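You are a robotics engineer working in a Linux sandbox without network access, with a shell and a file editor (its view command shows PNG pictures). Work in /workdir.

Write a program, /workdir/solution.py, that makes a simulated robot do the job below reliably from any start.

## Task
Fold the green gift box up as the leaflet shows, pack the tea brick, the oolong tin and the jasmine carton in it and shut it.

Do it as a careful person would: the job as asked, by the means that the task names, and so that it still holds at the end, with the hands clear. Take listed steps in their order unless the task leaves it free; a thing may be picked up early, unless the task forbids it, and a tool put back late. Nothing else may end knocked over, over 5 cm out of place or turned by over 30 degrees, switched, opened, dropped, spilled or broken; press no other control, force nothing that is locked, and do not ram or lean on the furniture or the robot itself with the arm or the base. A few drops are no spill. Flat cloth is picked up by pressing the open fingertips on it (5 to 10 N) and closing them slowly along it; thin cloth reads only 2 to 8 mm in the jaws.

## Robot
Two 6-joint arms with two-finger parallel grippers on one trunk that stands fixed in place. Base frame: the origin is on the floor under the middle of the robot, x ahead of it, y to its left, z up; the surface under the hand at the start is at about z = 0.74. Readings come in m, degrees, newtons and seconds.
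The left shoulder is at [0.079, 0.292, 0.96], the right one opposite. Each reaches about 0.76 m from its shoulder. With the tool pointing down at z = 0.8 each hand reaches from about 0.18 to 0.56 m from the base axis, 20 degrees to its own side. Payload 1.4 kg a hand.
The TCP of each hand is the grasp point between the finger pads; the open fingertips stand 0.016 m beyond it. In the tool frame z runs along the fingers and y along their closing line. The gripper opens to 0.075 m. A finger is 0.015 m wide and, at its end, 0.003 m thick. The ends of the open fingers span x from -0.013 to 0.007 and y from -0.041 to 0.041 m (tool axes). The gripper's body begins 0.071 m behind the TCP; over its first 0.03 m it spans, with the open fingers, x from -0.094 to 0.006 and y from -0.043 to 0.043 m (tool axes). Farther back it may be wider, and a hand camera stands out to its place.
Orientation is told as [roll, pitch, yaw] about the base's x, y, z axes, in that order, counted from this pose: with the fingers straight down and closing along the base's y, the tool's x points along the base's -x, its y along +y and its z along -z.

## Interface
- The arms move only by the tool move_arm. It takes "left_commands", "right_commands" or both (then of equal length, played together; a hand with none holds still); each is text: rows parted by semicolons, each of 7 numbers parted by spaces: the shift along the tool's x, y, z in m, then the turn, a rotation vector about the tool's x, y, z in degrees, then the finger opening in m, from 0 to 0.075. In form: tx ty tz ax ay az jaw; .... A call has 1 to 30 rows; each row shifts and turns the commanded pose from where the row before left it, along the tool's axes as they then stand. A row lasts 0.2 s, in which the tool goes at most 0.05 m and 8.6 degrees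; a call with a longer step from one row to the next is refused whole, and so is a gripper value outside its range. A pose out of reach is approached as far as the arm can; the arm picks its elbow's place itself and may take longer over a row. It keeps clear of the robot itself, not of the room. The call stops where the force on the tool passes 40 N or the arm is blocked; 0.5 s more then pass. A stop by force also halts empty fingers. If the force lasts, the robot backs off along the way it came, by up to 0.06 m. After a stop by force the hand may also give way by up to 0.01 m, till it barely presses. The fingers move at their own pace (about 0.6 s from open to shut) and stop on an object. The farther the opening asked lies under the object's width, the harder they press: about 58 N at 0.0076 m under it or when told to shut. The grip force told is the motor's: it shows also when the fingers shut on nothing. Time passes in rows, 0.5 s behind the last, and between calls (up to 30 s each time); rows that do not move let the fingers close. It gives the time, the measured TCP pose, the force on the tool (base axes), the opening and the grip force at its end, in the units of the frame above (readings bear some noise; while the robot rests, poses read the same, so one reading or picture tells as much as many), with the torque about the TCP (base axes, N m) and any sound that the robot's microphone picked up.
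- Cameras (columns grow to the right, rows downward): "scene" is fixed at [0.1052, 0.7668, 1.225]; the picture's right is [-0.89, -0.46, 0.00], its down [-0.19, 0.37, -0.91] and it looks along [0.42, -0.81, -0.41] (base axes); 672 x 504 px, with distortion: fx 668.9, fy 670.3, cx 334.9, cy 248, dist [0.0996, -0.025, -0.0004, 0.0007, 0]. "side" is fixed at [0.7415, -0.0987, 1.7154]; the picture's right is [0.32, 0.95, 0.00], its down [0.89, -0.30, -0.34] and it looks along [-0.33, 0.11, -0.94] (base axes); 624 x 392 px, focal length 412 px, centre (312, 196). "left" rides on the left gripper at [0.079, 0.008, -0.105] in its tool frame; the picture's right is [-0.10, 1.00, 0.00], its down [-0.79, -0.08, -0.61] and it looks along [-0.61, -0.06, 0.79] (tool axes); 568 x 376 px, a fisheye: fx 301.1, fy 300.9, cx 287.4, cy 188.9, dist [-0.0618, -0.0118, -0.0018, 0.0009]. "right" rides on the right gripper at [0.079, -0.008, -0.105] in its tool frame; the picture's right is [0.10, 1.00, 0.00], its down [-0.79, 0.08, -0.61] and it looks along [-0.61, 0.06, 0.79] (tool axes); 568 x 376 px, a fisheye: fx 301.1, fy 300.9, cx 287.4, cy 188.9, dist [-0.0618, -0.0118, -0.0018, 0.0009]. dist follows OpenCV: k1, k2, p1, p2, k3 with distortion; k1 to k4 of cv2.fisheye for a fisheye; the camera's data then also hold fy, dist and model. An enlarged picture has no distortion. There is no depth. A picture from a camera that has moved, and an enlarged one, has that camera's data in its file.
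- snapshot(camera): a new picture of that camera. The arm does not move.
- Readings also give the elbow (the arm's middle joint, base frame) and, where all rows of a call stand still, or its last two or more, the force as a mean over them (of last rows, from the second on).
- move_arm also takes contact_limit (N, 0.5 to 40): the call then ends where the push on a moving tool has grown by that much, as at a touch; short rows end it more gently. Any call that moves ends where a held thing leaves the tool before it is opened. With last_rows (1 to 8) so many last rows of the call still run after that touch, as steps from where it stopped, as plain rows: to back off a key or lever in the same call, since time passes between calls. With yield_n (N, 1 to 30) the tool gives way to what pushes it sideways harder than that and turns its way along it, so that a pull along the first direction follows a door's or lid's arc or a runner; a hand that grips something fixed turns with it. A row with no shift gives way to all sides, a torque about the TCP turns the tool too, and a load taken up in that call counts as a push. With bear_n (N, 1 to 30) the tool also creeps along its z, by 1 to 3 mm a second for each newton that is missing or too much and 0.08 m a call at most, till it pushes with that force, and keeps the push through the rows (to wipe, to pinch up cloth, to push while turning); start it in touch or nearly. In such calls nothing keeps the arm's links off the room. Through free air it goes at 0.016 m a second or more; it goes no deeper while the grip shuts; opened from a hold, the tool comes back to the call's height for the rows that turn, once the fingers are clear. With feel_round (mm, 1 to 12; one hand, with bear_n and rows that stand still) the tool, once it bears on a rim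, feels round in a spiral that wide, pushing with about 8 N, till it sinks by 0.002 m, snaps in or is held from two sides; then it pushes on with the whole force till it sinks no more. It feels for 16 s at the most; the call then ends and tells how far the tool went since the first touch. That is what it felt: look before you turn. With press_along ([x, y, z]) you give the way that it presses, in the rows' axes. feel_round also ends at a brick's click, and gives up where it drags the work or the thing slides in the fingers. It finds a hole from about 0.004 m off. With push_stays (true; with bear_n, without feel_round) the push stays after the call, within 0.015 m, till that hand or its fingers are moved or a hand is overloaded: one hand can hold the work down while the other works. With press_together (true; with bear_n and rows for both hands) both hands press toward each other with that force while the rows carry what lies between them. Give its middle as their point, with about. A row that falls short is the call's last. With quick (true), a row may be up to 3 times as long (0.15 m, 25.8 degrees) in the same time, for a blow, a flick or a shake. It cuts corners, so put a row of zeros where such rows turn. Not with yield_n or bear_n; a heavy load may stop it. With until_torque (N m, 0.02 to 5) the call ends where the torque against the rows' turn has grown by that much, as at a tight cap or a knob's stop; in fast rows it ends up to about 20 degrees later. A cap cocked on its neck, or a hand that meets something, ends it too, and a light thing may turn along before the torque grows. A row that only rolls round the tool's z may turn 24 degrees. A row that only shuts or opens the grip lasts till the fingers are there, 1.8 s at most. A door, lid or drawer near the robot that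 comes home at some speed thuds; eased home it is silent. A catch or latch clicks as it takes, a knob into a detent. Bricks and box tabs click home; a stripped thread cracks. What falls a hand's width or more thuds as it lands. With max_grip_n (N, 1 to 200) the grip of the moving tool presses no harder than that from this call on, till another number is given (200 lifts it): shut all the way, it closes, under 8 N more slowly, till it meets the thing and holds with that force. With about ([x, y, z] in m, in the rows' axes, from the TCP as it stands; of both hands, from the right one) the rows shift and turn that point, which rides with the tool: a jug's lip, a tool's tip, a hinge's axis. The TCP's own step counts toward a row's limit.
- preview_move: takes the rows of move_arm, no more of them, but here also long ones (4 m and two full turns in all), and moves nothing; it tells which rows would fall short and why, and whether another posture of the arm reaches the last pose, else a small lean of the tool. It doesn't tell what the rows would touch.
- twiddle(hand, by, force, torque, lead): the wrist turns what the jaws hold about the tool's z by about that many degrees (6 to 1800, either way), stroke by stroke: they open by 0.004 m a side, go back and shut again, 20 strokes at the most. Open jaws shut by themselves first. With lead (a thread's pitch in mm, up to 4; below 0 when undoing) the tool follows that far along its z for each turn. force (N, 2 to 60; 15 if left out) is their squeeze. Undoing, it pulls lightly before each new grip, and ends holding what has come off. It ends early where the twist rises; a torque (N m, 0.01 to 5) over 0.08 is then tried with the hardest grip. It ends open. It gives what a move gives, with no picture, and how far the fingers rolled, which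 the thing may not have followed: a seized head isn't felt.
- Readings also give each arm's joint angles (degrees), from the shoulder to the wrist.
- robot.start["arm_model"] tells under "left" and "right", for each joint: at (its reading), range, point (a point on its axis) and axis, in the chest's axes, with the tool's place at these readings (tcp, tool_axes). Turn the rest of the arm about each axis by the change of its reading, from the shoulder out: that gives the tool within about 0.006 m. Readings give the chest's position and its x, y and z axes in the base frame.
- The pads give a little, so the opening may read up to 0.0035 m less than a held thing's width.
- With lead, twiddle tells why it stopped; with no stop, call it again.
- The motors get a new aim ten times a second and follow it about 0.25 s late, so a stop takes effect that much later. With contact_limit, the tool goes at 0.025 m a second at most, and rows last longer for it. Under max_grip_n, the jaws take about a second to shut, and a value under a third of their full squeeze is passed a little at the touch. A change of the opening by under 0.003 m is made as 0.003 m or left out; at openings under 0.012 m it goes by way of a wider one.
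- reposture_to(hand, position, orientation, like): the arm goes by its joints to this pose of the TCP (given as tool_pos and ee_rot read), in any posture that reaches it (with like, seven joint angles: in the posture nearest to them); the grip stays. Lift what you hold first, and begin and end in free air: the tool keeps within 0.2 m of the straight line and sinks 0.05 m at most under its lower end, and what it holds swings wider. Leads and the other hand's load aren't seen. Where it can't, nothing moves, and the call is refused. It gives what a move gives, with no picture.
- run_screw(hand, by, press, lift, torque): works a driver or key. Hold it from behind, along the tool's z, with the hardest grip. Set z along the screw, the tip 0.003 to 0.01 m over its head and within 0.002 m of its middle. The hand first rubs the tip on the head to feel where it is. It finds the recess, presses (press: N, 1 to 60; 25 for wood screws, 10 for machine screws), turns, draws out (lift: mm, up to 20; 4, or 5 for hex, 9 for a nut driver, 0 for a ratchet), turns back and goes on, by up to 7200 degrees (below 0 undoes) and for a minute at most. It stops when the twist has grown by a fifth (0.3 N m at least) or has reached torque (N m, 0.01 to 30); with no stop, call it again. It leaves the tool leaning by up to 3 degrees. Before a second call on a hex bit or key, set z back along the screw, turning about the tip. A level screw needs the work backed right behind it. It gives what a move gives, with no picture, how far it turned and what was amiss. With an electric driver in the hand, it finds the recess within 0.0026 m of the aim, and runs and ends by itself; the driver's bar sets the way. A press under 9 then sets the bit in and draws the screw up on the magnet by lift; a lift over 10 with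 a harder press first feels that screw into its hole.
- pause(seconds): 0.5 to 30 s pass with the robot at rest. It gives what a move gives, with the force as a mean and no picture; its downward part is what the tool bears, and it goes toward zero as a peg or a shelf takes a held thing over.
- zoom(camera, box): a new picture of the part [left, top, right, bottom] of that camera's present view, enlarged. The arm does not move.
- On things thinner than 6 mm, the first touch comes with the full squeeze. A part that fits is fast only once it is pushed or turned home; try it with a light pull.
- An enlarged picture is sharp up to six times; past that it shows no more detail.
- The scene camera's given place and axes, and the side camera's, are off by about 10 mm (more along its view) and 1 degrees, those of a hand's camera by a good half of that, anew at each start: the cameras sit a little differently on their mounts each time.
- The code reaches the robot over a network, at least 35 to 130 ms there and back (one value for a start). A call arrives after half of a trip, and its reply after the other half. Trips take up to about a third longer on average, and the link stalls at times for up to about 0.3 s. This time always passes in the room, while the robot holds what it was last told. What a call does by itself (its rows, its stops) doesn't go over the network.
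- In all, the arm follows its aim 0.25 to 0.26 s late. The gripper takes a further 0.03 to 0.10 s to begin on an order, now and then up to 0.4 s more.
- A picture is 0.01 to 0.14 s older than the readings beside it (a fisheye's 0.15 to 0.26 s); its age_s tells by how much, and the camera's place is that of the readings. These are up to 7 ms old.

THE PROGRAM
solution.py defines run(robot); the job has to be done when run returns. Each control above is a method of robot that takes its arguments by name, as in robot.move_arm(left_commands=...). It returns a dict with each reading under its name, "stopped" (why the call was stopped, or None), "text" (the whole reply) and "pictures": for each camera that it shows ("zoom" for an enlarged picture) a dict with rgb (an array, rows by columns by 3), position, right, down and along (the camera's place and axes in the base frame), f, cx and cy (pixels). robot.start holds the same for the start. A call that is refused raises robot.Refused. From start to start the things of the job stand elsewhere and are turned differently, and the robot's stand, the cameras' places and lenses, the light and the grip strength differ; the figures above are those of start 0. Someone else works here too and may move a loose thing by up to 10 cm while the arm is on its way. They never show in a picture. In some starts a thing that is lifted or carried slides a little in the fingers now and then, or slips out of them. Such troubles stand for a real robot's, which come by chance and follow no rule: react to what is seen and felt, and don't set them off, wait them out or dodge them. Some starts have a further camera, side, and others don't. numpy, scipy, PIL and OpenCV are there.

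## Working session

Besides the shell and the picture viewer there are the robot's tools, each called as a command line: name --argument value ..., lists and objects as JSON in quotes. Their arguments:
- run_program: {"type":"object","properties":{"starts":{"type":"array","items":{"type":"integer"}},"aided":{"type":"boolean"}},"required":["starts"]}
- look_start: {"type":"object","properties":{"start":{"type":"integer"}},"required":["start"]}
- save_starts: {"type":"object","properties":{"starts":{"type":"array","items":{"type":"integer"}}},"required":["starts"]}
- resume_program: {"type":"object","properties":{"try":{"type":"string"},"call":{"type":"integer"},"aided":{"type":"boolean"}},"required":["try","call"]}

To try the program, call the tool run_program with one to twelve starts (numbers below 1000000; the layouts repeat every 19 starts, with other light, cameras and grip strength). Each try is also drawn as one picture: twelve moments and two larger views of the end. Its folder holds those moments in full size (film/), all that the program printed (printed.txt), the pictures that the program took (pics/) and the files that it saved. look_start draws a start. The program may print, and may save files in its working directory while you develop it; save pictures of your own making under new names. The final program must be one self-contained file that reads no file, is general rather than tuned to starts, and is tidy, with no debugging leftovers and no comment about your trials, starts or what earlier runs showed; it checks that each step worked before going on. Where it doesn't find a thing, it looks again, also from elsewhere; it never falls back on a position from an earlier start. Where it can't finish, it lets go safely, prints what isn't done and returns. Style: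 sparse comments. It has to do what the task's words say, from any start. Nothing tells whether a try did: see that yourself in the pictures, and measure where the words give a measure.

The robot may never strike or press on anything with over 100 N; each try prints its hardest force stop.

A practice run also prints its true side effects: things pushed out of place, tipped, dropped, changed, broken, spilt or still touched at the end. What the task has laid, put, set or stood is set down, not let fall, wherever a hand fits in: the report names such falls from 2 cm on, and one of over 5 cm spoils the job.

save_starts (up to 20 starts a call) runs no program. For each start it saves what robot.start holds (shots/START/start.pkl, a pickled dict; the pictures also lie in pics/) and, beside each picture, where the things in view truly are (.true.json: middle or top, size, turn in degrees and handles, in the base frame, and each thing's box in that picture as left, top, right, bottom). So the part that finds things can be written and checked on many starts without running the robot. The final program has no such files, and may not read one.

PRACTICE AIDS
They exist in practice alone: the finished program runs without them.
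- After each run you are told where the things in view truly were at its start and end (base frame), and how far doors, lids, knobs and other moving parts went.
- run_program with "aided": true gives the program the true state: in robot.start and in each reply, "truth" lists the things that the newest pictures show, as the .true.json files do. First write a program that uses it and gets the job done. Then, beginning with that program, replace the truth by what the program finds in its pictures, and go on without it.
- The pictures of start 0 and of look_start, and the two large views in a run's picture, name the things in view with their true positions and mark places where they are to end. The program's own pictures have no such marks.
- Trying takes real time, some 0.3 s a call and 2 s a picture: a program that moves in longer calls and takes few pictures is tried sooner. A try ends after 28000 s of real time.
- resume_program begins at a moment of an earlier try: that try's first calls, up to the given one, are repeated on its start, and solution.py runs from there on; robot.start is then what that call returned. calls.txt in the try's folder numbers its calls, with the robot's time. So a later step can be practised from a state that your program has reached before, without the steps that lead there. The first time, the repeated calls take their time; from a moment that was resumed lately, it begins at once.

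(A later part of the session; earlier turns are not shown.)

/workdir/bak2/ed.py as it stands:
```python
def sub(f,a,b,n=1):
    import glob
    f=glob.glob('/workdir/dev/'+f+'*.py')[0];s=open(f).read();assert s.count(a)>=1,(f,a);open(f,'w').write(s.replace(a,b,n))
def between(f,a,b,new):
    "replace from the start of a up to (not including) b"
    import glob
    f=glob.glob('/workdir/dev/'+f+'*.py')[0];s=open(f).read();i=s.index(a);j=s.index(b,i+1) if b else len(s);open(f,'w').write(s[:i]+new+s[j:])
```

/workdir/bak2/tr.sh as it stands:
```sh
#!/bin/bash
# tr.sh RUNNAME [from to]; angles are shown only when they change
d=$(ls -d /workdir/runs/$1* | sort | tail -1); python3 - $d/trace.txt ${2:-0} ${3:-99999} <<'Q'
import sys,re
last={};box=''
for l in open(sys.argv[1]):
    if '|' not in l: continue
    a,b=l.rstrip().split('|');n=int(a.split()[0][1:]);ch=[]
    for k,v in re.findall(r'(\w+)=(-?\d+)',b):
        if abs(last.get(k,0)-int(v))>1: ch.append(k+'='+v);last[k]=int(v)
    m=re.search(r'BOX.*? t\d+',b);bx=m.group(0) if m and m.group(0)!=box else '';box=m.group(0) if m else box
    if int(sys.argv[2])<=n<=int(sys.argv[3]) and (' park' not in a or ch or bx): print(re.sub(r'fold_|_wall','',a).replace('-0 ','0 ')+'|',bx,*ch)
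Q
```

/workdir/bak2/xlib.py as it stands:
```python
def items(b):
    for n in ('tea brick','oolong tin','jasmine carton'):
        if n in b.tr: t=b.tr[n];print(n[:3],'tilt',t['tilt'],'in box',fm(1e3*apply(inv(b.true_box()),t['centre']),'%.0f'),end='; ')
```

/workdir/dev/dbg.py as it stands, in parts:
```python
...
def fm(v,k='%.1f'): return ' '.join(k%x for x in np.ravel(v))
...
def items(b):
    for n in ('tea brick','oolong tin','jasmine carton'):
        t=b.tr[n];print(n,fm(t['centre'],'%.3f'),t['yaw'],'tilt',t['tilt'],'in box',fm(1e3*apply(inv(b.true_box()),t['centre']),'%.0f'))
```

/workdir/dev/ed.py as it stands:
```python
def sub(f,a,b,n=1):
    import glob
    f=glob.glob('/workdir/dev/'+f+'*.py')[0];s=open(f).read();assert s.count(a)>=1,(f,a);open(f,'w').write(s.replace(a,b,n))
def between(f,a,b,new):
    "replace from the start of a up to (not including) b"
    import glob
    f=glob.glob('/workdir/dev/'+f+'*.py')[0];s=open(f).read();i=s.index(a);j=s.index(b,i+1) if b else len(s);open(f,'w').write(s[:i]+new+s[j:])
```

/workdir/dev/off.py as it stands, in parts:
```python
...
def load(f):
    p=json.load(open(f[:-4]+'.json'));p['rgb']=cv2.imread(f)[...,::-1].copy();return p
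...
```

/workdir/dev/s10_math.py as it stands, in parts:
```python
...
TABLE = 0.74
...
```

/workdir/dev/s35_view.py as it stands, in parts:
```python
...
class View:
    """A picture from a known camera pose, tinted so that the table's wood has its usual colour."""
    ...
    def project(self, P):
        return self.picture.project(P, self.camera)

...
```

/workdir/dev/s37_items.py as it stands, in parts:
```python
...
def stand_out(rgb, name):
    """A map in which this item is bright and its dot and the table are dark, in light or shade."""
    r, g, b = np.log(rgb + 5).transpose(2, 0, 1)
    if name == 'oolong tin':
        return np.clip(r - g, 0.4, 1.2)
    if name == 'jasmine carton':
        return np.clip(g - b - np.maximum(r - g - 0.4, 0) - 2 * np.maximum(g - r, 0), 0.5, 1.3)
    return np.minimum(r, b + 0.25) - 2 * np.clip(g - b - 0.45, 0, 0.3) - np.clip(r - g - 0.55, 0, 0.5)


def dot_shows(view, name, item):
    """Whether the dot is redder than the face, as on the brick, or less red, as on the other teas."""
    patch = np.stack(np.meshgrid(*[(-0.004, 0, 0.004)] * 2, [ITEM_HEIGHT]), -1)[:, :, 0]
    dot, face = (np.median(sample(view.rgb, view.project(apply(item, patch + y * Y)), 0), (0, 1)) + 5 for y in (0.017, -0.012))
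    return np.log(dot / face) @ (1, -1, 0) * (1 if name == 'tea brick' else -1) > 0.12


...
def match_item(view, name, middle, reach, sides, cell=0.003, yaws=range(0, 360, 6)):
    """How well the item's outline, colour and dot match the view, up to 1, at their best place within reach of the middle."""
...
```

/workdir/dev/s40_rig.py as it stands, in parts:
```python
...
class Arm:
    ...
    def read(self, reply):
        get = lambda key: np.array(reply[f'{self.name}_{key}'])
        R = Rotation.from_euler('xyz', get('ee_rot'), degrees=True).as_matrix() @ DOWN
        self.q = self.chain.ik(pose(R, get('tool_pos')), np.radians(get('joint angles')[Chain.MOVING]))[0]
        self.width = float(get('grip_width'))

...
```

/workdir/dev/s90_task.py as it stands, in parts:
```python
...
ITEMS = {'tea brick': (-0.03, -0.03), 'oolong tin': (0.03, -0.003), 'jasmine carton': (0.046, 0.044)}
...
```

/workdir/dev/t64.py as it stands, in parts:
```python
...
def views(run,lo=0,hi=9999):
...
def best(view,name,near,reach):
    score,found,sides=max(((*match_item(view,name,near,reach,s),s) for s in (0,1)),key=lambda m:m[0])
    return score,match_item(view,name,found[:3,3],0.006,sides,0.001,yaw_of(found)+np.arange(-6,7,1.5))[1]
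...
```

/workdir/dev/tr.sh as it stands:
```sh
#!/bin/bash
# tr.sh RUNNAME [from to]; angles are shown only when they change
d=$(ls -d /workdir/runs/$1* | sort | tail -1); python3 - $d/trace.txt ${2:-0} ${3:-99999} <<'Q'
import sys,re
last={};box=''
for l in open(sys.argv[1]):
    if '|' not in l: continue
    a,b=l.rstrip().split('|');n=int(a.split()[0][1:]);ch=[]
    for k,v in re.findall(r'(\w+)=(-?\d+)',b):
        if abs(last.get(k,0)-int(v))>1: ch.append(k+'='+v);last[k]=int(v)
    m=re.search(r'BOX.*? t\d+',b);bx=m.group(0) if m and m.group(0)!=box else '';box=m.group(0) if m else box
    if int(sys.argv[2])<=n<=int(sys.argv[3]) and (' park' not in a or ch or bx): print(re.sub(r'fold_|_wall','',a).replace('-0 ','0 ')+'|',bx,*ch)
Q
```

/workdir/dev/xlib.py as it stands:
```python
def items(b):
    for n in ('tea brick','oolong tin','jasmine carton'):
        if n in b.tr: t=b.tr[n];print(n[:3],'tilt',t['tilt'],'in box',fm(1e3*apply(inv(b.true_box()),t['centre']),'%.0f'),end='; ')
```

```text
truly, parts that move: green gift box right outer wall turns from 90 (shut) to 0 (open) degrees: -0 at the start, -0 to 90.5 on the way, 89.6 at the end; green gift box right wall top turns from 90 (shut) to 0 (open) degrees: -0 at the start, -0 to 95.9 on the way, 80.1 at the end; green gift box right back ear turns from 90 (shut) to 0 (open) degrees: 0 at the start, -31.6 to 155.7 on the way, 89.5 at the end; green gift box right inner wall turns from 90 (shut) to 0 (open) degrees: -0 at the start, -0 to 110.4 on the way, 99 at the end; green gift box right front ear turns from 90 (shut) to 0 (open) degrees: -0 at the start, -29.7 to 145.2 on the way, 89.5 at the end; green gift box back wall turns from 90 (shut) to 0 (open) degrees: -0 at the start, -0.1 to 147.8 on the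 way, 91 at the end; green gift box front wall turns from 90 (shut) to 0 (open) degrees: 0 at the start, 0 to 149 on the way, 89.3 at the end; green gift box right lid wing turns from 90 (shut) to 0 (open) degrees: 0 at the start, 0 to 160.1 on the way, 94.6 at the end
#34 found(5) tea -7 -2 ool -6 -8 jas -4 -2; #34 take tea 180/15; #47 take jas 0/15; #60 take ool 0/15; #138 394 -4 -176 fix -3 -0 -0; misfit 1.7 4 sights 3/0.4 3/0.5
#154 tuck=4; #170 tuck=9; #186 tuck=17; #203 back=57; #231 back=88 Lbe=-16 Rbe=-16; #247 front=4; #263 395 -0 -177 front=13 back=76; #279 front=21; #307 393 0 -178 front=89 back=73 Lfe=-13 Rfe=-14 Lbe=-12 Rbe=-12; #320 369 -0 -90; #345 front=80 Rfe=88 Rbe=94; #370 front=76 Lfe=92 Lbe=89; #406 click, click; #416 front=90 back=88 Rbe=90 Rout=90 Rtop=84 Rinn=96; #442 click, click; #452 Lout=90 Ltop=84 Linn=96; #452 take tea 0/30; #471 lid=-3; in -35 9; #471 take ool 0/30; #490; in -5 8; #490 take jas 0/30; #509 375 -0 -88; in 45 4; #531 tuck=9 Rwin=96; #554 Lwin=91 Rwin=91; #579 374 -0 -87 lid=-13 tuck=66; #612 lid=93 tuck=97 ag0.76 tuck!97/88; DONE 612 cpu 104
tea tilt 0 in box -51 13 13; ool tilt 0 in box -10 10 14; jas tilt 0 in box 42 -1 14;

start 59: the program ran to its end; ended at 1047 s after 613 calls; force stops 0; side effects: none; picture: runs/080_start59/film.png
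truly, at the start (base frame, m): green gift box middle [0.314, 0.013, 0.741], turned -115.0 degrees; tea brick middle [0.266, 0.402, 0.75], turned 121.0 degrees; green gift box inside top [0.318, 0.011, 0.743], turned -115.0 degrees; oolong tin middle [0.302, 0.262, 0.751], turned 94.0 degrees; jasmine carton middle [0.434, -0.25, 0.751], turned -177.0 degrees; green gift box right outer wall middle [0.262, -0.098, 0.741], turned to -0.0 degrees (shut 90.0, open 0.0); green gift box right front ear middle [0.192, -0.055, 0.741], turned to -0.0 degrees (shut 90.0, open 0.0); green gift box right wall top middle [0.248, -0.127, 0.741], turned to 0.0 degrees (shut 90.0, open 0.0); green gift box left front ear middle [0.289, 0.15, 0.741], turned to -0.0 degrees (shut 90.0, open 0.0); green gift box front wall middle [0.239, 0.048, 0.741], turned to 0.0 degrees (shut 90.0, open 0.0); green gift box right back ear middle [0.339, -0.125, 0.741], turned to 0.0 degrees (shut 90.0, open 0.0); green gift box left inner wall middle [0.394, 0.182, 0.741], turned to 0.0 degrees (shut 90.0, open 0.0); green gift box right inner wall middle [0.234, -0.156, 0.741], turned to 0.0 degrees (shut 90.0, open 0.0); green gift box left wall top middle [0.38, 0.153, 0.741], turned to 0.0 degrees (shut 90.0, open 0.0); green gift box back wall middle [0.389, -0.023, 0.741], turned to -0.0 degrees (shut 90.0, open 0.0); green gift box left outer wall middle [0.367, 0.124, 0.741], turned to -0.0 degrees (shut 90.0, open 0.0)
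truly, at the end (base frame, m): green gift box middle [0.36, -0.007, 0.742], turned -90.0 degrees; oolong tin middle [0.367, 0.001, 0.754], turned 85.0 degrees; jasmine carton middle [0.362, -0.051, 0.754], turned -90.0 degrees; green gift box right wall top middle [0.36, -0.097, 0.8], turned to 80.9 degrees (shut 90.0, open 0.0); green gift box left wall top middle [0.36, 0.083, 0.799], turned to 95.0 degrees (shut 90.0, open 0.0); green gift box right outer wall middle [0.36, -0.101, 0.771], turned to 89.6 degrees (shut 90.0, open 0.0); green gift box right front ear middle [0.33, -0.097, 0.769], turned to 89.5 degrees (shut 90.0, open 0.0); green gift box right lid wing middle [0.361, -0.088, 0.776], turned to 93.2 degrees (shut 90.0, open 0.0); green gift box left outer wall middle [0.36, 0.086, 0.771], turned to 89.6 degrees (shut 90.0, open 0.0); green gift box left front ear middle [0.329, 0.083, 0.769], turned to 89.5 degrees (shut 90.0, open 0.0); green gift box right inner wall middle [0.36, -0.094, 0.772], turned to 98.3 degrees (shut 90.0, open 0.0); green gift box left lid wing middle [0.361, 0.074, 0.776], turned to 91.3 degrees (shut 90.0, open 0.0); green gift box left inner wall middle [0.36, 0.08, 0.77], turned to 85.2 degrees (shut 90.0, open 0.0); green gift box left back ear middle [0.39, 0.083, 0.769], turned to 89.5 degrees (shut 90.0, open 0.0); green gift box lid middle [0.361, -0.007, 0.797], turned to 91.5 degrees (shut 90.0, open 0.0); green gift box front wall middle [0.306, -0.007, 0.77], turned to 89.3 degrees (shut 90.0, open 0.0)
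truly, parts that move: green gift box right outer wall turns from 90 (shut) to 0 (open) degrees: -0 at the start, -0 to 90.5 on the way, 89.6 at the end; green gift box right front ear turns from 90 (shut) to 0 (open) degrees: -0 at the start, -28.9 to 146.5 on the way, 89.5 at the end; green gift box right wall top turns from 90 (shut) to 0 (open) degrees: 0 at the start, -0.1 to 98.5 on the way, 80.9 at the end; green gift box left front ear turns from 90 (shut) to 0 (open) degrees: -0 at the start, -28.9 to 151.8 on the way, 89.5 at the end; green gift box front wall turns from 90 (shut) to 0 (open) degrees: 0 at the start, 0 to 148.8 on the way, 89.3 at the end; green gift box right back ear turns from 90 (shut) to 0 (open) degrees: 0 at the start, -42.4 to 149.5 on the way, 89.5 at the end; green gift box left inner wall turns from 90 (shut) to 0 (open) degrees: 0 at the start, 0 to 100 on the way, 85.2 at the end; green gift box right inner wall turns from 90 (shut) to 0 (open) degrees: 0 at the start, -0.1 to 109.7 on the way, 98.3 at the end
#34 found(5) tea 1 -4 ool 1 0 jas 3 4; #34 take tea 0/-20; #47 take ool 180/0; #60 take jas 0/15; #71 take jas 0/15; #156 343 -2 -173 fix 3 4 -0; misfit 0.9 2 sights 2/0.4 3/0.3
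#172 tuck=7; #188 tuck=13; #205 back=56; #232 back=89 Lbe=-21 Rbe=-21; #248 front=5 Rfe=3; #264 front=13 back=74 Rfe=0; #280 front=21; #305 front=89 tuck=10 Lfe=-12 Rfe=-13 Lbe=-15 Rbe=-16; #318 364 0 -90 tuck=13; #343 front=78 Rfe=89 Lbe=-18 Rbe=90; #368 Lfe=91 Lbe=89; #406 click, click; #417 front=89 back=88 Rout=90 Rtop=84 Rinn=96; #440 click, click; #452 Lout=91 Ltop=84 Linn=96; #452 take tea 0/30; #471; in -34 5; #471 take ool 0/30; #490; in -5 4; #490 take jas 0/30; #509 367 -3 -89; in 47 2; #532 tuck=9 Rwin=95; #555 Lwin=93 Rwin=91; #580 363 -4 -90 lid=-13 tuck=65; #613 lid=93 tuck=88 ag0.71; DONE 613 cpu 105
tea tilt 0 in box -51 10 13; ool tilt 0 in box -8 7 14; jas tilt 0 in box 44 2 14;

start 63: the program ran to its end; ended at 1239 s after 684 calls; force stops 0; side effects: none; picture: runs/080_start63/film.png
truly, at the start (base frame, m): green gift box middle [0.408, -0.1, 0.741], turned 159.0 degrees; tea brick middle [0.309, 0.184, 0.75], turned -125.0 degrees; green gift box inside top [0.407, -0.103, 0.743], turned 159.0 degrees; oolong tin middle [0.491, 0.21, 0.751], turned -126.0 degrees; jasmine carton middle [0.468, -0.433, 0.751], turned -38.0 degrees; green gift box back wall middle [0.378, -0.177, 0.741], turned to -0.0 degrees (shut 90.0, open 0.0); green gift box lid middle [0.349, -0.253, 0.741], turned to -0.0 degrees (shut 90.0, open 0.0); green gift box left back ear middle [0.485, -0.217, 0.741], turned to 0.0 degrees (shut 90.0, open 0.0); green gift box left lid wing middle [0.445, -0.291, 0.741], turned to 0.0 degrees (shut 90.0, open 0.0); green gift box right lid wing middle [0.252, -0.216, 0.741], turned to 0.0 degrees (shut 90.0, open 0.0); green gift box right back ear middle [0.273, -0.135, 0.741], turned to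 0.0 degrees (shut 90.0, open 0.0); green gift box tuck flap middle [0.321, -0.325, 0.741], turned to -0.0 degrees (shut 90.0, open 0.0); green gift box right front ear middle [0.332, 0.018, 0.741], turned to -0.0 degrees (shut 90.0, open 0.0); green gift box left outer wall middle [0.522, -0.144, 0.741], turned to -0.0 degrees (shut 90.0, open 0.0); green gift box right outer wall middle [0.294, -0.055, 0.741], turned to -0.0 degrees (shut 90.0, open 0.0); green gift box left wall top middle [0.552, -0.155, 0.741], turned to 0.0 degrees (shut 90.0, open 0.0)
truly, at the end (base frame, m): green gift box middle [0.386, -0.006, 0.741], turned -84.0 degrees; tea brick middle [0.387, 0.045, 0.753], turned -92.0 degrees; green gift box inside top [0.39, -0.006, 0.743], turned -84.0 degrees; jasmine carton middle [0.394, -0.051, 0.754], turned -84.0 degrees; green gift box left wall top middle [0.376, 0.084, 0.799], turned to 93.9 degrees (shut 90.0, open 0.0); green gift box right wall top middle [0.395, -0.096, 0.8], turned to 89.7 degrees (shut 90.0, open 0.0); green gift box left outer wall middle [0.376, 0.087, 0.771], turned to 89.5 degrees (shut 90.0, open 0.0); green gift box left lid wing middle [0.378, 0.074, 0.776], turned to 95.5 degrees (shut 90.0, open 0.0); green gift box left front ear middle [0.346, 0.08, 0.769], turned to 89.5 degrees (shut 90.0, open 0.0); green gift box left inner wall middle [0.377, 0.08, 0.771], turned to 85.4 degrees (shut 90.0, open 0.0); green gift box right front ear middle [0.365, -0.099, 0.769], turned to 89.5 degrees (shut 90.0, open 0.0); green gift box left back ear middle [0.406, 0.087, 0.769], turned to 89.5 degrees (shut 90.0, open 0.0); green gift box right outer wall middle [0.395, -0.099, 0.771], turned to 89.5 degrees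 (shut 90.0, open 0.0); green gift box right lid wing middle [0.395, -0.087, 0.776], turned to 92.6 degrees (shut 90.0, open 0.0); green gift box right inner wall middle [0.395, -0.092, 0.771], turned to 89.6 degrees (shut 90.0, open 0.0); green gift box right back ear middle [0.425, -0.093, 0.769], turned to 89.5 degrees (shut 90.0, open 0.0)
truly, parts that move: green gift box back wall turns from 90 (shut) to 0 (open) degrees: -0 at the start, -0 to 148.6 on the way, 91 at the end; green gift box lid turns from 90 (shut) to 0 (open) degrees: -0 at the start, -36.8 to 91.5 on the way, 91.5 at the end; green gift box left back ear turns from 90 (shut) to 0 (open) degrees: 0 at the start, -35.1 to 156.1 on the way, 89.5 at the end; green gift box left lid wing turns from 90 (shut) to 0 (open) degrees: 0 at the start, 0 to 160.9 on the way, 95.5 at the end; green gift box right lid wing turns from 90 (shut) to 0 (open) degrees: 0 at the start, 0 to 156.5 on the way, 92.6 at the end; green gift box right back ear turns from 90 (shut) to 0 (open) degrees: 0 at the start, -35.1 to 149.9 on the way, 89.5 at the end; green gift box tuck flap turns from 90 (shut) to 0 (open) degrees: -0 at the start, -0 to 118.8 on the way, 88.1 at the end; green gift box right front ear turns from 90 (shut) to 0 (open) degrees: -0 at the start, -21.7 to 147.1 on the way, 89.5 at the end
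#34 found(5) tea -19 -1 ool -19 8 jas -13 16; #34 take jas 0/15; #50 take ool 0/15; #63 take tea 0/0; #139 382 -17 177 fix -17 6 0; misfit 1.1 80 sights 1/0.3 2/0.3
#155 tuck=5; #171 tuck=9; #187 tuck=17; #204 back=58 tuck=20; #232 back=88 tuck=16 Lbe=-18 Rbe=-18; #248 front=4; #264 381 -10 176 front=12 back=77; #280 front=19; #296 front=28; #325 front=88 back=73 Lfe=-8 Rfe=-9 Lbe=-13 Rbe=-15; #338 365 -1 -90; #363 372 8 -86 Rfe=12 Rbe=91; #382 front=77 Rfe=89; #407 Lfe=89 Lbe=94; #456 front=90 back=85 Rbe=45 Rout=91 Rtop=84 Rinn=96 Rbe!45/90; #460 click, click; #467 back=88 Rbe=90; #511 Lbe=90 Lout=92 Ltop=84 Linn=96; #515 click, click; #522; #522 take tea 0/30; #541; in -32 4; #541 take ool 0/30; #560; in -3 4; #560 take jas 0/30; #579; in 50 4; #602 371 3 -85 tuck=8 Rwin=94; #625 Lwin=96 Rwin=91; #650 lid=-13 tuck=66 Lwin=91 ag0.78 Lwin!91/96; #684 371 -1 -83 lid=93 tuck=95 ag0.76 Lwin!91/96 tuck!95/88; DONE 684 cpu 120
tea tilt 0 in box -51 6 13; ool tilt 0 in box -5 7 14; jas tilt 0 in box 46 3 14;

start 64: the program ran to its end; ended at 1184 s after 694 calls; force stops 0; side effects: none; picture: runs/080_start64/film.png
truly, at the start (base frame, m): green gift box middle [0.433, 0.088, 0.741], turned -45.0 degrees; tea brick middle [0.289, 0.392, 0.75], turned -87.0 degrees; green gift box inside top [0.436, 0.091, 0.743], turned -45.0 degrees; oolong tin middle [0.515, 0.417, 0.751], turned 96.0 degrees; jasmine carton middle [0.51, -0.273, 0.751], turned -119.0 degrees; green gift box front wall middle [0.374, 0.03, 0.741], turned to 0.0 degrees (shut 90.0, open 0.0); green gift box left inner wall middle [0.302, 0.221, 0.741], turned to 0.0 degrees (shut 90.0, open 0.0); green gift box left front ear middle [0.295, 0.112, 0.741], turned to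 -0.0 degrees (shut 90.0, open 0.0); green gift box left wall top middle [0.325, 0.198, 0.741], turned to 0.0 degrees (shut 90.0, open 0.0); green gift box left outer wall middle [0.347, 0.175, 0.741], turned to -0.0 degrees (shut 90.0, open 0.0); green gift box left back ear middle [0.412, 0.226, 0.741], turned to 0.0 degrees (shut 90.0, open 0.0); green gift box right front ear middle [0.455, -0.05, 0.741], turned to -0.0 degrees (shut 90.0, open 0.0); green gift box left lid wing middle [0.479, 0.277, 0.741], turned to 0.0 degrees (shut 90.0, open 0.0); green gift box back wall middle [0.493, 0.146, 0.741], turned to -0.0 degrees (shut 90.0, open 0.0); green gift box right outer wall middle [0.519, 0.0, 0.741], turned to -0.0 degrees (shut 90.0, open 0.0); green gift box right wall top middle [0.542, -0.023, 0.741], turned to 0.0 degrees (shut 90.0, open 0.0)
truly, at the end (base frame, m): green gift box middle [0.36, -0.002, 0.741], turned -91.0 degrees; tea brick middle [0.375, 0.052, 0.753], turned -101.0 degrees; jasmine carton middle [0.361, -0.048, 0.754], turned -91.0 degrees; green gift box right wall top middle [0.358, -0.093, 0.8], turned to 88.9 degrees (shut 90.0, open 0.0); green gift box left wall top middle [0.362, 0.088, 0.799], turned to 94.9 degrees (shut 90.0, open 0.0); green gift box right outer wall middle [0.358, -0.096, 0.771], turned to 89.5 degrees (shut 90.0, open 0.0); green gift box right lid wing middle [0.359, -0.083, 0.776], turned to 93.3 degrees (shut 90.0, open 0.0); green gift box right front ear middle [0.327, -0.092, 0.769], turned to 89.5 degrees (shut 90.0, open 0.0); green gift box right inner wall middle [0.358, -0.089, 0.771], turned to 90.4 degrees (shut 90.0, open 0.0); green gift box left front ear middle [0.331, 0.088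, 0.769], turned to 89.5 degrees (shut 90.0, open 0.0); green gift box left outer wall middle [0.362, 0.091, 0.771], turned to 89.6 degrees (shut 90.0, open 0.0); green gift box left lid wing middle [0.363, 0.08, 0.776], turned to 89.5 degrees (shut 90.0, open 0.0); green gift box right back ear middle [0.387, -0.093, 0.769], turned to 89.5 degrees (shut 90.0, open 0.0); green gift box left inner wall middle [0.362, 0.084, 0.77], turned to 85.3 degrees (shut 90.0, open 0.0); green gift box left back ear middle [0.392, 0.087, 0.769], turned to 89.5 degrees (shut 90.0, open 0.0); green gift box lid middle [0.36, -0.002, 0.797], turned to 91.5 degrees (shut 90.0, open 0.0)
truly, parts that move: green gift box front wall turns from 90 (shut) to 0 (open) degrees: 0 at the start, -0.4 to 147.9 on the way, 89.3 at the end; green gift box left inner wall turns from 90 (shut) to 0 (open) degrees: 0 at the start, 0 to 109.9 on the way, 85.3 at the end; green gift box left front ear turns from 90 (shut) to 0 (open) degrees: -0 at the start, -27.1 to 150.5 on the way, 89.5 at the end; green gift box left wall top turns from 90 (shut) to 0 (open) degrees: 0 at the start, -0.2 to 98.4 on the way, 94.9 at the end; green gift box left outer wall turns from 90 (shut) to 0 (open) degrees: -0 at the start, -0 to 90.4 on the way, 89.6 at the end; green gift box left back ear turns from 90 (shut) to 0 (open) degrees: 0 at the start, -57.7 to 146.2 on the way, 89.5 at the end; green gift box right front ear turns from 90 (shut) to 0 (open) degrees: -0 at the start, -27.1 to 145.8 on the way, 89.5 at the end; green gift box left lid wing turns from 90 (shut) to 0 (open) degrees: 0 at the start, 0 to 151.8 on the way, 89.5 at the end
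#37 found(5) tea 8 -12 ool 7 -4 jas 5 -3; #37 take tea 0/0; #53 take jas 0/15; #175 407 -1 -178 fix 6 -2 -1; misfit 0.7 8 sights 1/0.3 2/0.2
#191 tuck=6; #207 tuck=14; #224 back=57; #253 back=93 Lbe=-32 Rbe=-31; #269 front=7; #285 front=14 back=78; #301 front=20 Lbe=-28; #317 front=27 tuck=12 Rbe=-28; #343 407 4 -179 front=88 Lfe=-11 Rfe=-12; #356 368 -3 -91; #381 front=78 Rfe=88 Rbe=90; #406 Lfe=91 Lbe=88; #455 front=88 back=86 Rout=91 Rtop=84 Rinn=95; #459 click, click; #466; #500 click, click; #511 back=90 Lout=90 Ltop=84 Linn=96; #511 take tea 0/30; #530; in -36 8; #530 take ool 180/30; #544; #547 UNSEEN ool 0.48; #552 found(5) ool 12 -7; #552 take ool 180/30; #571; in -8 4; #571 take jas 0/30; #590 371 -3 -90; in 48 2; #613 Rwin=94; #636 tuck=9 Lwin=91 Rwin=91; #661 366 -4 -92 lid=-13 tuck=66; #694 lid=93 tuck=87 ag0.77; DONE 694 cpu 141
tea tilt 0 in box -54 14 13; ool tilt 0 in box -6 5 14; jas tilt 0 in box 46 2 14;
```

```bash
cd /workdir/dev; cat pv.py; python3 pv.py 2 1 080_start42:50,53,37,62; grep -n "def finger_outline" -A14 s30_flat.py; ./tr.sh 080_start42 34 60
```

```text
from t19 import *
# pv.py COLS SCALE run:call ...
ims=[];lab=[];C={}
for a in sys.argv[3:]:
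    r,ks=a.split(':');S=C.setdefault(r,shots(r)[1])
    for k in ks.split(','):
        lo,hi=(k.split('-')*2)[:2]
        for e,f in S:
            if int(lo)<=e['n']<=int(hi): ims.append(f);lab.append(str(e['n']))
mont(ims,int(sys.argv[1]),float(sys.argv[2]),'/workdir/view/a.png',lab)
#35 inspect:1493 l 14 -268 83 f 0 -1 -1 g75 | BOX -7 9 -0 y-2 t0
#38 carry:1541 l 25 -287 10 f 0 -1 -4 g72 | 
#39 carry:1542 l 26 -289 5 f 0 -1 -2 g72 | 
#40 carry:1546 l 26 -289 4 f 0 0 0 g40 | 
#41 bring:1562 l -199 -289 45 f 0 0 1 g40 | 
#42 bring:1563 l -202 -288 2 f 0 0 -1 g40 | 
#43 release:1530 l -196 -289 5 f 0 0 1 g66 | 
#44 release:1531 l -206 -288 89 f 1 0 2 g66 | 
#45 inspect:1493 l -185 -294 81 f 0 0 0 g75 | 
#48 inspect:1493 r 242 284 82 f 0 0 1 g75 | 
#51 inspect:1493 r 242 284 82 f 0 0 1 g75 | 
#60 inspect:1493 r 244 286 85 f 0 -1 -2 g75 | 
```

View /workdir/view/a.png

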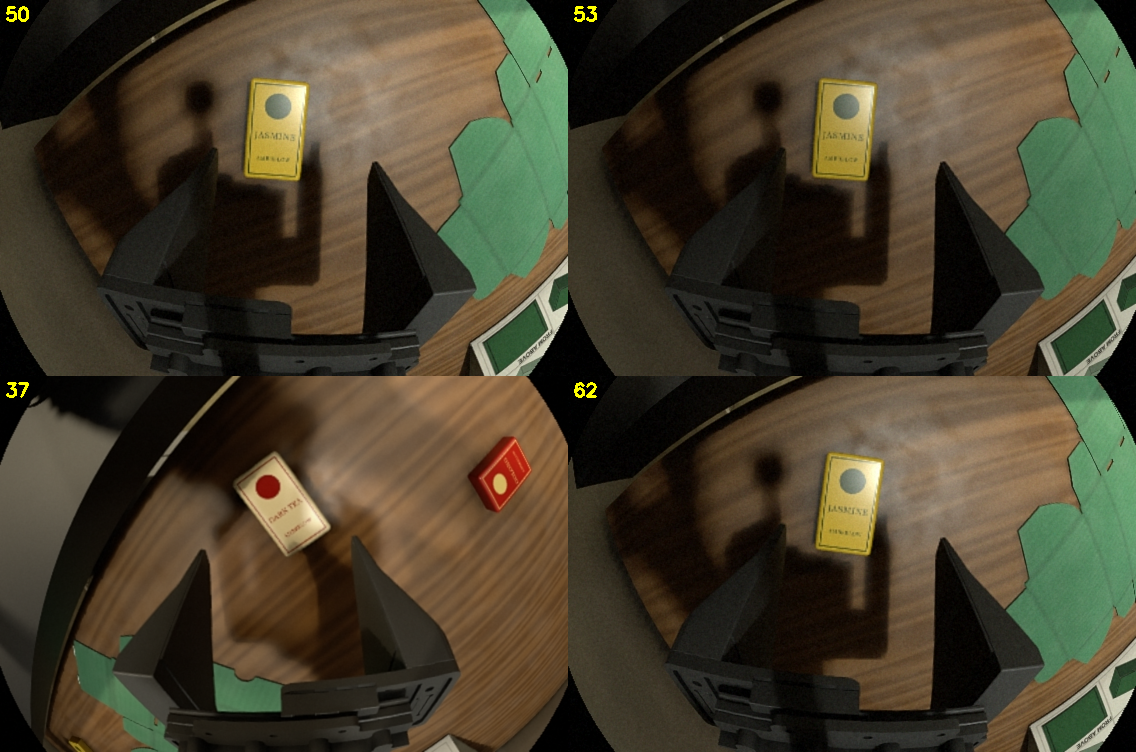

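```bash
cd /workdir/dev; cat > t68.py <<'E'
from t64 import *
def job3(run):
    out=[];tr=open(glob.glob(f'/workdir/runs/{run}*')[0]+'/trace.txt').read().split('\n')
    ns={int(l.split()[0][1:])+2 for l in tr if ' inspect:' in l or ' approach:' in l}
    for e,v in views(run):
        if e['n'] not in ns or e['control']!='snapshot': continue
        T={n:e['extra']['tr'].get(n) for n in ITEMS}
        for name,t in T.items():
            if t is None: continue
            p=np.r_[t['centre'][:2],TABLE];uv=v.project(p+[0,0,.02]);d=np.linalg.norm(p-v.camera[:3,3])
            if (uv>50).all() and (uv<(v.picture.w-50,v.picture.h-130)).all() and d<.3:
                out.append((run,e['n'],name,p,t['yaw'],v.picture,v.camera,v.mount))
    return out
if __name__=='__main__':
    runs=[os.path.basename(d) for d in glob.glob('/workdir/runs/07[7-9]*')+glob.glob('/workdir/runs/080*')]
    with mp.Pool(2) as p: O=sum(p.map(job3,runs,1),[])
    pickle.dump(O,open('close.pkl','wb'));print(len(O),[sum(o[2]==n for o in O) for n in ITEMS])
E
time python3 t68.py
cat > t69.py <<'E'
from t64 import *
import off
O=pickle.load(open('close.pkl','rb'));G=match_item.__globals__;old=G['stand_out']
def hue(rgb,name):
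    r,g,b=rgb.transpose(2,0,1);c=np.hypot(r-g,g-b);h=np.degrees(np.arctan2(g-b,r-g));w=c/(c+0.1*r+4)
    if name=='jasmine carton': return (np.interp(h,(48,70,92,115),(0,1,1,0))*w).astype(np.float32)
    if name=='oolong tin': return (np.interp(h,(-50,-20,12,30),(0,1,1,0))*w).astype(np.float32)
    return old(rgb,name)
def wide(rgb,name):
    r,g,b=np.log(rgb+5).transpose(2,0,1)
    if name=='oolong tin': return np.clip(r-g,0.2,1.2)
    if name=='jasmine carton': return np.clip(g-b-np.maximum(r-g-0.4,0)-2*np.maximum(g-r,0),0.2,1.3)
    return old(rgb,name)
MAPS=[old,hue,wide]
def one(o):
    run,n,name,p,yaw,pic,cam,mount=o;v=View(pic,cam,mount);res=[]
    for f in MAPS:
        G['stand_out']=f;s,M=best(v,name,p,.03);res.append((s,np.linalg.norm(M[:2,3]-p[:2]),dot_shows(v,name,M)))
    return res
if __name__=='__main__':
    with mp.Pool(2) as p: R=np.array(p.map(one,O,8))
    for name in ITEMS:
        k=np.array([o[2]==name for o in O]);print(name,k.sum())
        for i,f in enumerate(MAPS): print('  ',f.__name__,np.percentile(R[k,i,0],[0,5,15,50]).round(2),'dot',R[k,i,2].mean().round(2))
    for o,r in zip(O,R):
        if r[:,0].min()<.68 or r[:,2].min()<1: print(o[:3],fm(r[:,0],'%.2f'),'|',fm(r[:,1]*1e3,'%.0f'),'|',fm(r[:,2],'%d'))
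E
time python3 t69.py
```

```text
428 [151, 152, 125]
tea brick 151
   stand_out [0.22 0.67 0.77 0.84] dot 0.99
   hue [0.22 0.67 0.77 0.84] dot 0.99
   wide [0.22 0.67 0.77 0.84] dot 0.99
oolong tin 152
   stand_out [0.07 0.73 0.75 0.8 ] dot 1.0
   hue [0.08 0.76 0.79 0.83] dot 1.0
   wide [0.07 0.76 0.78 0.81] dot 1.0
jasmine carton 125
   stand_out [0.46 0.48 0.72 0.79] dot 1.0
   hue [0.5  0.6  0.65 0.71] dot 0.75
   wide [0.66 0.67 0.73 0.8 ] dot 1.0
('079_start50', 50, 'jasmine carton') 0.82 0.60 0.82 | 2 3 4 | 1 0 1
('079_start50', 53, 'jasmine carton') 0.82 0.62 0.83 | 2 2 2 | 1 0 1
('077_start25', 40, 'jasmine carton') 0.83 0.66 0.83 | 14 15 14 | 1 0 1
('077_start25', 43, 'jasmine carton') 0.83 0.66 0.83 | 15 16 15 | 1 1 1
('079_start38', 74, 'tea brick') 0.37 0.37 0.37 | 15 15 15 | 1 1 1
('079_start38', 533, 'jasmine carton') 0.84 0.69 0.85 | 7 7 8 | 1 0 1
('078_start36', 89, 'jasmine carton') 0.86 0.55 0.86 | 3 3 3 | 1 1 1
('079_start40', 61, 'tea brick') 0.62 0.62 0.62 | 3 3 3 | 1 1 1
('079_start40', 61, 'oolong tin') 0.07 0.08 0.07 | 47 48 40 | 1 1 1
('079_start40', 94, 'jasmine carton') 0.83 0.64 0.83 | 3 3 3 | 1 1 1
('078_start31', 40, 'jasmine carton') 0.80 0.70 0.81 | 3 4 3 | 1 0 1
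('078_start31', 50, 'jasmine carton') 0.85 0.61 0.86 | 4 4 4 | 1 0 1
('078_start30', 37, 'jasmine carton') 0.83 0.66 0.85 | 35 35 35 | 1 0 1
('078_start30', 47, 'jasmine carton') 0.73 0.50 0.74 | 42 42 42 | 1 1 1
('078_start30', 515, 'jasmine carton') 0.86 0.61 0.87 | 39 39 39 | 1 0 1
('079_start41', 39, 'jasmine carton') 0.84 0.65 0.84 | 4 4 4 | 1 0 1
('079_start41', 49, 'jasmine carton') 0.81 0.67 0.82 | 2 3 2 | 1 1 1
('079_start41', 65, 'tea brick') 0.68 0.68 0.68 | 12 12 12 | 1 1 1
('079_start42', 45, 'tea brick') 0.65 0.65 0.65 | 14 14 14 | 1 1 1
('079_start42', 48, 'tea brick') 0.64 0.64 0.64 | 14 14 14 | 0 0 0
('078_start33', 47, 'tea brick') 0.22 0.22 0.22 | 43 43 43 | 0 0 0
('078_start33', 50, 'tea brick') 0.67 0.67 0.67 | 11 11 11 | 1 1 1
('078_start33', 73, 'jasmine carton') 0.84 0.67 0.84 | 2 3 2 | 1 1 1
('079_start53', 37, 'jasmine carton') 0.81 0.68 0.81 | 10 10 10 | 1 1 1
('079_start53', 50, 'jasmine carton') 0.81 0.64 0.82 | 8 8 8 | 1 0 1
('078_start24', 76, 'jasmine carton') 0.83 0.68 0.84 | 25 26 27 | 1 1 1
('078_start37', 47, 'jasmine carton') 0.77 0.74 0.78 | 21 20 20 | 1 0 1
('078_start37', 63, 'tea brick') 0.63 0.63 0.63 | 17 17 17 | 1 1 1
('078_start28', 60, 'jasmine carton') 0.83 0.58 0.84 | 3 4 3 | 1 1 1
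('077_start20', 62, 'tea brick') 0.67 0.67 0.67 | 3 3 3 | 1 1 1
('077_start20', 493, 'jasmine carton') 0.82 0.65 0.82 | 13 11 12 | 1 0 1
('077_start20', 496, 'jasmine carton') 0.82 0.60 0.82 | 9 10 9 | 1 0 1
('079_start56', 37, 'jasmine carton') 0.79 0.70 0.79 | 19 18 19 | 1 0 1
('079_start56', 47, 'jasmine carton') 0.79 0.70 0.79 | 21 20 21 | 1 0 1
('079_start54', 37, 'jasmine carton') 0.81 0.65 0.81 | 14 13 14 | 1 1 1
('079_start54', 47, 'jasmine carton') 0.80 0.57 0.81 | 15 14 15 | 1 0 1
('080_start53', 37, 'jasmine carton') 0.82 0.68 0.82 | 11 11 10 | 1 1 1
('080_start53', 50, 'jasmine carton') 0.78 0.67 0.80 | 10 10 10 | 1 0 1
('080_start42', 50, 'jasmine carton') 0.51 0.68 0.69 | 4 6 5 | 1 1 1
('080_start42', 53, 'jasmine carton') 0.52 0.67 0.70 | 4 5 5 | 1 1 1
('080_start42', 62, 'jasmine carton') 0.47 0.69 0.68 | 4 3 4 | 1 1 1
('080_start42', 65, 'jasmine carton') 0.48 0.68 0.68 | 4 3 4 | 1 1 1
('080_start42', 73, 'jasmine carton') 0.50 0.70 0.69 | 4 5 4 | 1 1 1
('080_start42', 76, 'jasmine carton') 0.49 0.69 0.69 | 4 5 4 | 1 1 1
('080_start42', 84, 'jasmine carton') 0.49 0.68 0.69 | 4 5 3 | 1 1 1
('080_start42', 87, 'jasmine carton') 0.48 0.69 0.69 | 4 4 3 | 1 1 1
('080_start42', 95, 'jasmine carton') 0.46 0.69 0.66 | 5 3 4 | 1 1 1
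('080_start42', 98, 'jasmine carton') 0.46 0.68 0.66 | 4 3 4 | 1 1 1
('080_start42', 106, 'jasmine carton') 0.48 0.66 0.67 | 4 6 4 | 1 1 1
('080_start42', 109, 'jasmine carton') 0.48 0.67 0.67 | 4 6 4 | 1 1 1
('080_start42', 117, 'jasmine carton') 0.48 0.69 0.67 | 4 6 4 | 1 1 1
('080_start42', 120, 'jasmine carton') 0.48 0.68 0.67 | 4 6 4 | 1 1 1
('080_start42', 128, 'jasmine carton') 0.46 0.69 0.67 | 4 3 4 | 1 1 1
('080_start42', 131, 'jasmine carton') 0.46 0.67 0.67 | 4 3 4 | 1 1 1
('080_start42', 139, 'jasmine carton') 0.48 0.69 0.68 | 4 6 4 | 1 1 1
('080_start42', 142, 'jasmine carton') 0.48 0.68 0.67 | 4 6 4 | 1 1 1
('080_start50', 40, 'jasmine carton') 0.79 0.72 0.80 | 5 3 4 | 1 0 1
('080_start50', 50, 'jasmine carton') 0.83 0.63 0.83 | 3 3 3 | 1 0 1
('080_start54', 37, 'jasmine carton') 0.83 0.64 0.84 | 13 13 13 | 1 0 1
('080_start54', 47, 'jasmine carton') 0.81 0.61 0.81 | 16 16 16 | 1 0 1
('080_start54', 587, 'jasmine carton') 0.84 0.64 0.85 | 15 17 15 | 1 0 1
('080_start41', 39, 'jasmine carton') 0.83 0.65 0.83 | 4 3 4 | 1 0 1
('080_start41', 49, 'jasmine carton') 0.81 0.72 0.81 | 1 1 1 | 1 0 1
('080_start41', 65, 'tea brick') 0.64 0.64 0.64 | 11 11 11 | 1 1 1
('080_start48', 69, 'jasmine carton') 0.79 0.63 0.81 | 19 19 19 | 1 1 1
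('080_start48', 521, 'jasmine carton') 0.89 0.70 0.90 | 28 25 29 | 1 0 1
('080_start63', 37, 'jasmine carton') 0.83 0.63 0.84 | 14 14 13 | 1 0 1
('080_start63', 40, 'jasmine carton') 0.81 0.64 0.82 | 14 14 14 | 1 0 1
('080_start64', 66, 'jasmine carton') 0.78 0.56 0.81 | 7 8 7 | 1 0 1
('080_start64', 547, 'oolong tin') 0.47 0.48 0.47 | 8 8 8 | 1 1 1
('080_start55', 92, 'jasmine carton') 0.87 0.66 0.88 | 2 3 2 | 1 1 1
('080_start56', 37, 'jasmine carton') 0.79 0.69 0.79 | 20 18 20 | 1 0 1
('080_start56', 47, 'jasmine carton') 0.77 0.71 0.77 | 21 21 21 | 1 0 1
('080_start57', 37, 'oolong tin') 0.65 0.71 0.68 | 9 7 9 | 1 1 1
('080_start57', 493, 'jasmine carton') 0.85 0.70 0.85 | 8 7 8 | 1 0 1
real	0m55.877s
user	1m34.447s
sys	0m5.363s

real	2m54.550s
user	5m28.525s
sys	0m1.477s
```

```bash
cd /workdir/dev; python3 - <<'E'
from ed import *
sub('s37','np.clip(r - g, 0.4, 1.2)','np.clip(r - g, 0.2, 1.2)')
sub('s37','np.maximum(g - r, 0), 0.5, 1.3)','np.maximum(g - r, 0), 0.2, 1.3)')
E
python3 pv.py 3 0.8 079_start38:74 079_start40:61 080_start41:65 078_start33:50 078_start37:63 077_start20:62 080_start64:547 080_start57:37 079_start42:45
```

```text
(no output)
```

View /workdir/view/a.png

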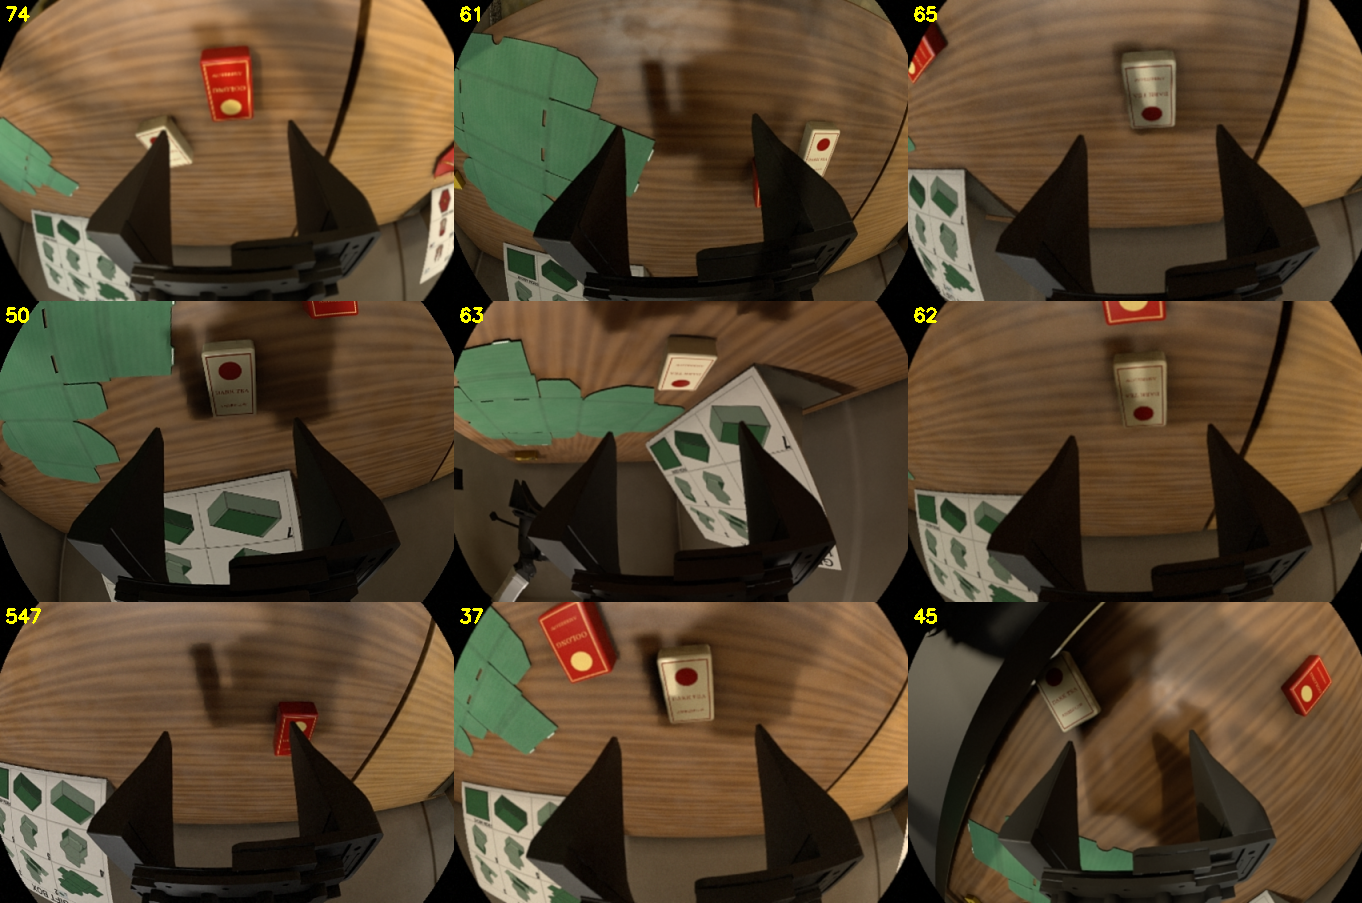

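```bash
cd /workdir/dev; cat > t69.py <<'E'
from t64 import *
O=[o for o in pickle.load(open('close.pkl','rb'))];G=match_item.__globals__;old=G['stand_out']
def mk(k,lo=-.9,hi=-.3):
    def f(rgb,name):
        r,g,b=np.log(rgb+5).transpose(2,0,1)
        return old(rgb,name)+k*np.clip(b-r,lo,hi)
    f.__name__='k%.1f'%k;return f
def pale(rgb,name):
    r,g,b=np.log(rgb+5).transpose(2,0,1)
    return 0.5*np.minimum(r,b+.25)+np.clip(b-r,-1.2,-.2)-2*np.maximum(g-r,0)
MAPS=[old,mk(1),mk(2),pale]
def one(o):
    run,n,name,p,yaw,pic,cam,mount=o;v=View(pic,cam,mount);res=[]
    for f in MAPS:
        G['stand_out']=f;s,M=best(v,name,p,.03);res.append((s,np.linalg.norm(M[:2,3]-p[:2]),dot_shows(v,name,M)))
    return res
if __name__=='__main__':
    O=[o for o in O if o[2]=='tea brick']
    with mp.Pool(2) as p: R=np.array(p.map(one,O,8))
    for i,f in enumerate(MAPS): print('  ',f.__name__,np.percentile(R[:,i,0],[0,2,5,15,50]).round(2),'dot',R[:,i,2].mean().round(2))
    for o,r in zip(O,R):
        if r[:,0].min()<.7 or r[:,2].min()<1: print(o[:2],fm(r[:,0],'%.2f'),'|',fm(r[:,1]*1e3,'%.0f'),'|',fm(r[:,2],'%d'))
E
time python3 t69.py
```

```text
   stand_out [0.22 0.63 0.67 0.77 0.84] dot 0.99
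   k1.0 [0.27 0.63 0.71 0.8  0.86] dot 0.99
   k2.0 [0.3  0.63 0.72 0.81 0.87] dot 0.98
   pale [0.26 0.61 0.69 0.79 0.85] dot 0.99
('079_start38', 74) 0.37 0.38 0.40 0.37 | 15 15 26 15 | 1 1 0 1
('078_start36', 53) 0.71 0.72 0.73 0.70 | 17 16 16 16 | 1 1 1 1
('079_start40', 61) 0.62 0.62 0.62 0.61 | 3 3 3 3 | 1 1 1 1
('079_start41', 65) 0.68 0.74 0.77 0.75 | 12 12 12 12 | 1 1 1 1
('079_start42', 45) 0.65 0.66 0.67 0.65 | 14 9 9 9 | 1 1 1 1
('079_start42', 48) 0.64 0.66 0.66 0.58 | 14 14 14 12 | 0 0 0 0
('078_start33', 47) 0.22 0.27 0.30 0.26 | 43 43 43 44 | 0 0 0 0
('078_start33', 50) 0.67 0.71 0.74 0.73 | 11 11 11 11 | 1 1 1 1
('078_start37', 63) 0.63 0.63 0.63 0.66 | 17 18 18 18 | 1 1 1 1
('077_start20', 62) 0.67 0.69 0.71 0.69 | 3 3 3 3 | 1 1 1 1
('080_start41', 65) 0.64 0.70 0.74 0.72 | 11 12 12 11 | 1 1 1 1
('080_start55', 56) 0.70 0.71 0.71 0.68 | 16 16 16 15 | 1 1 1 1
real	1m27.218s
user	2m33.991s
sys	0m1.104s
```

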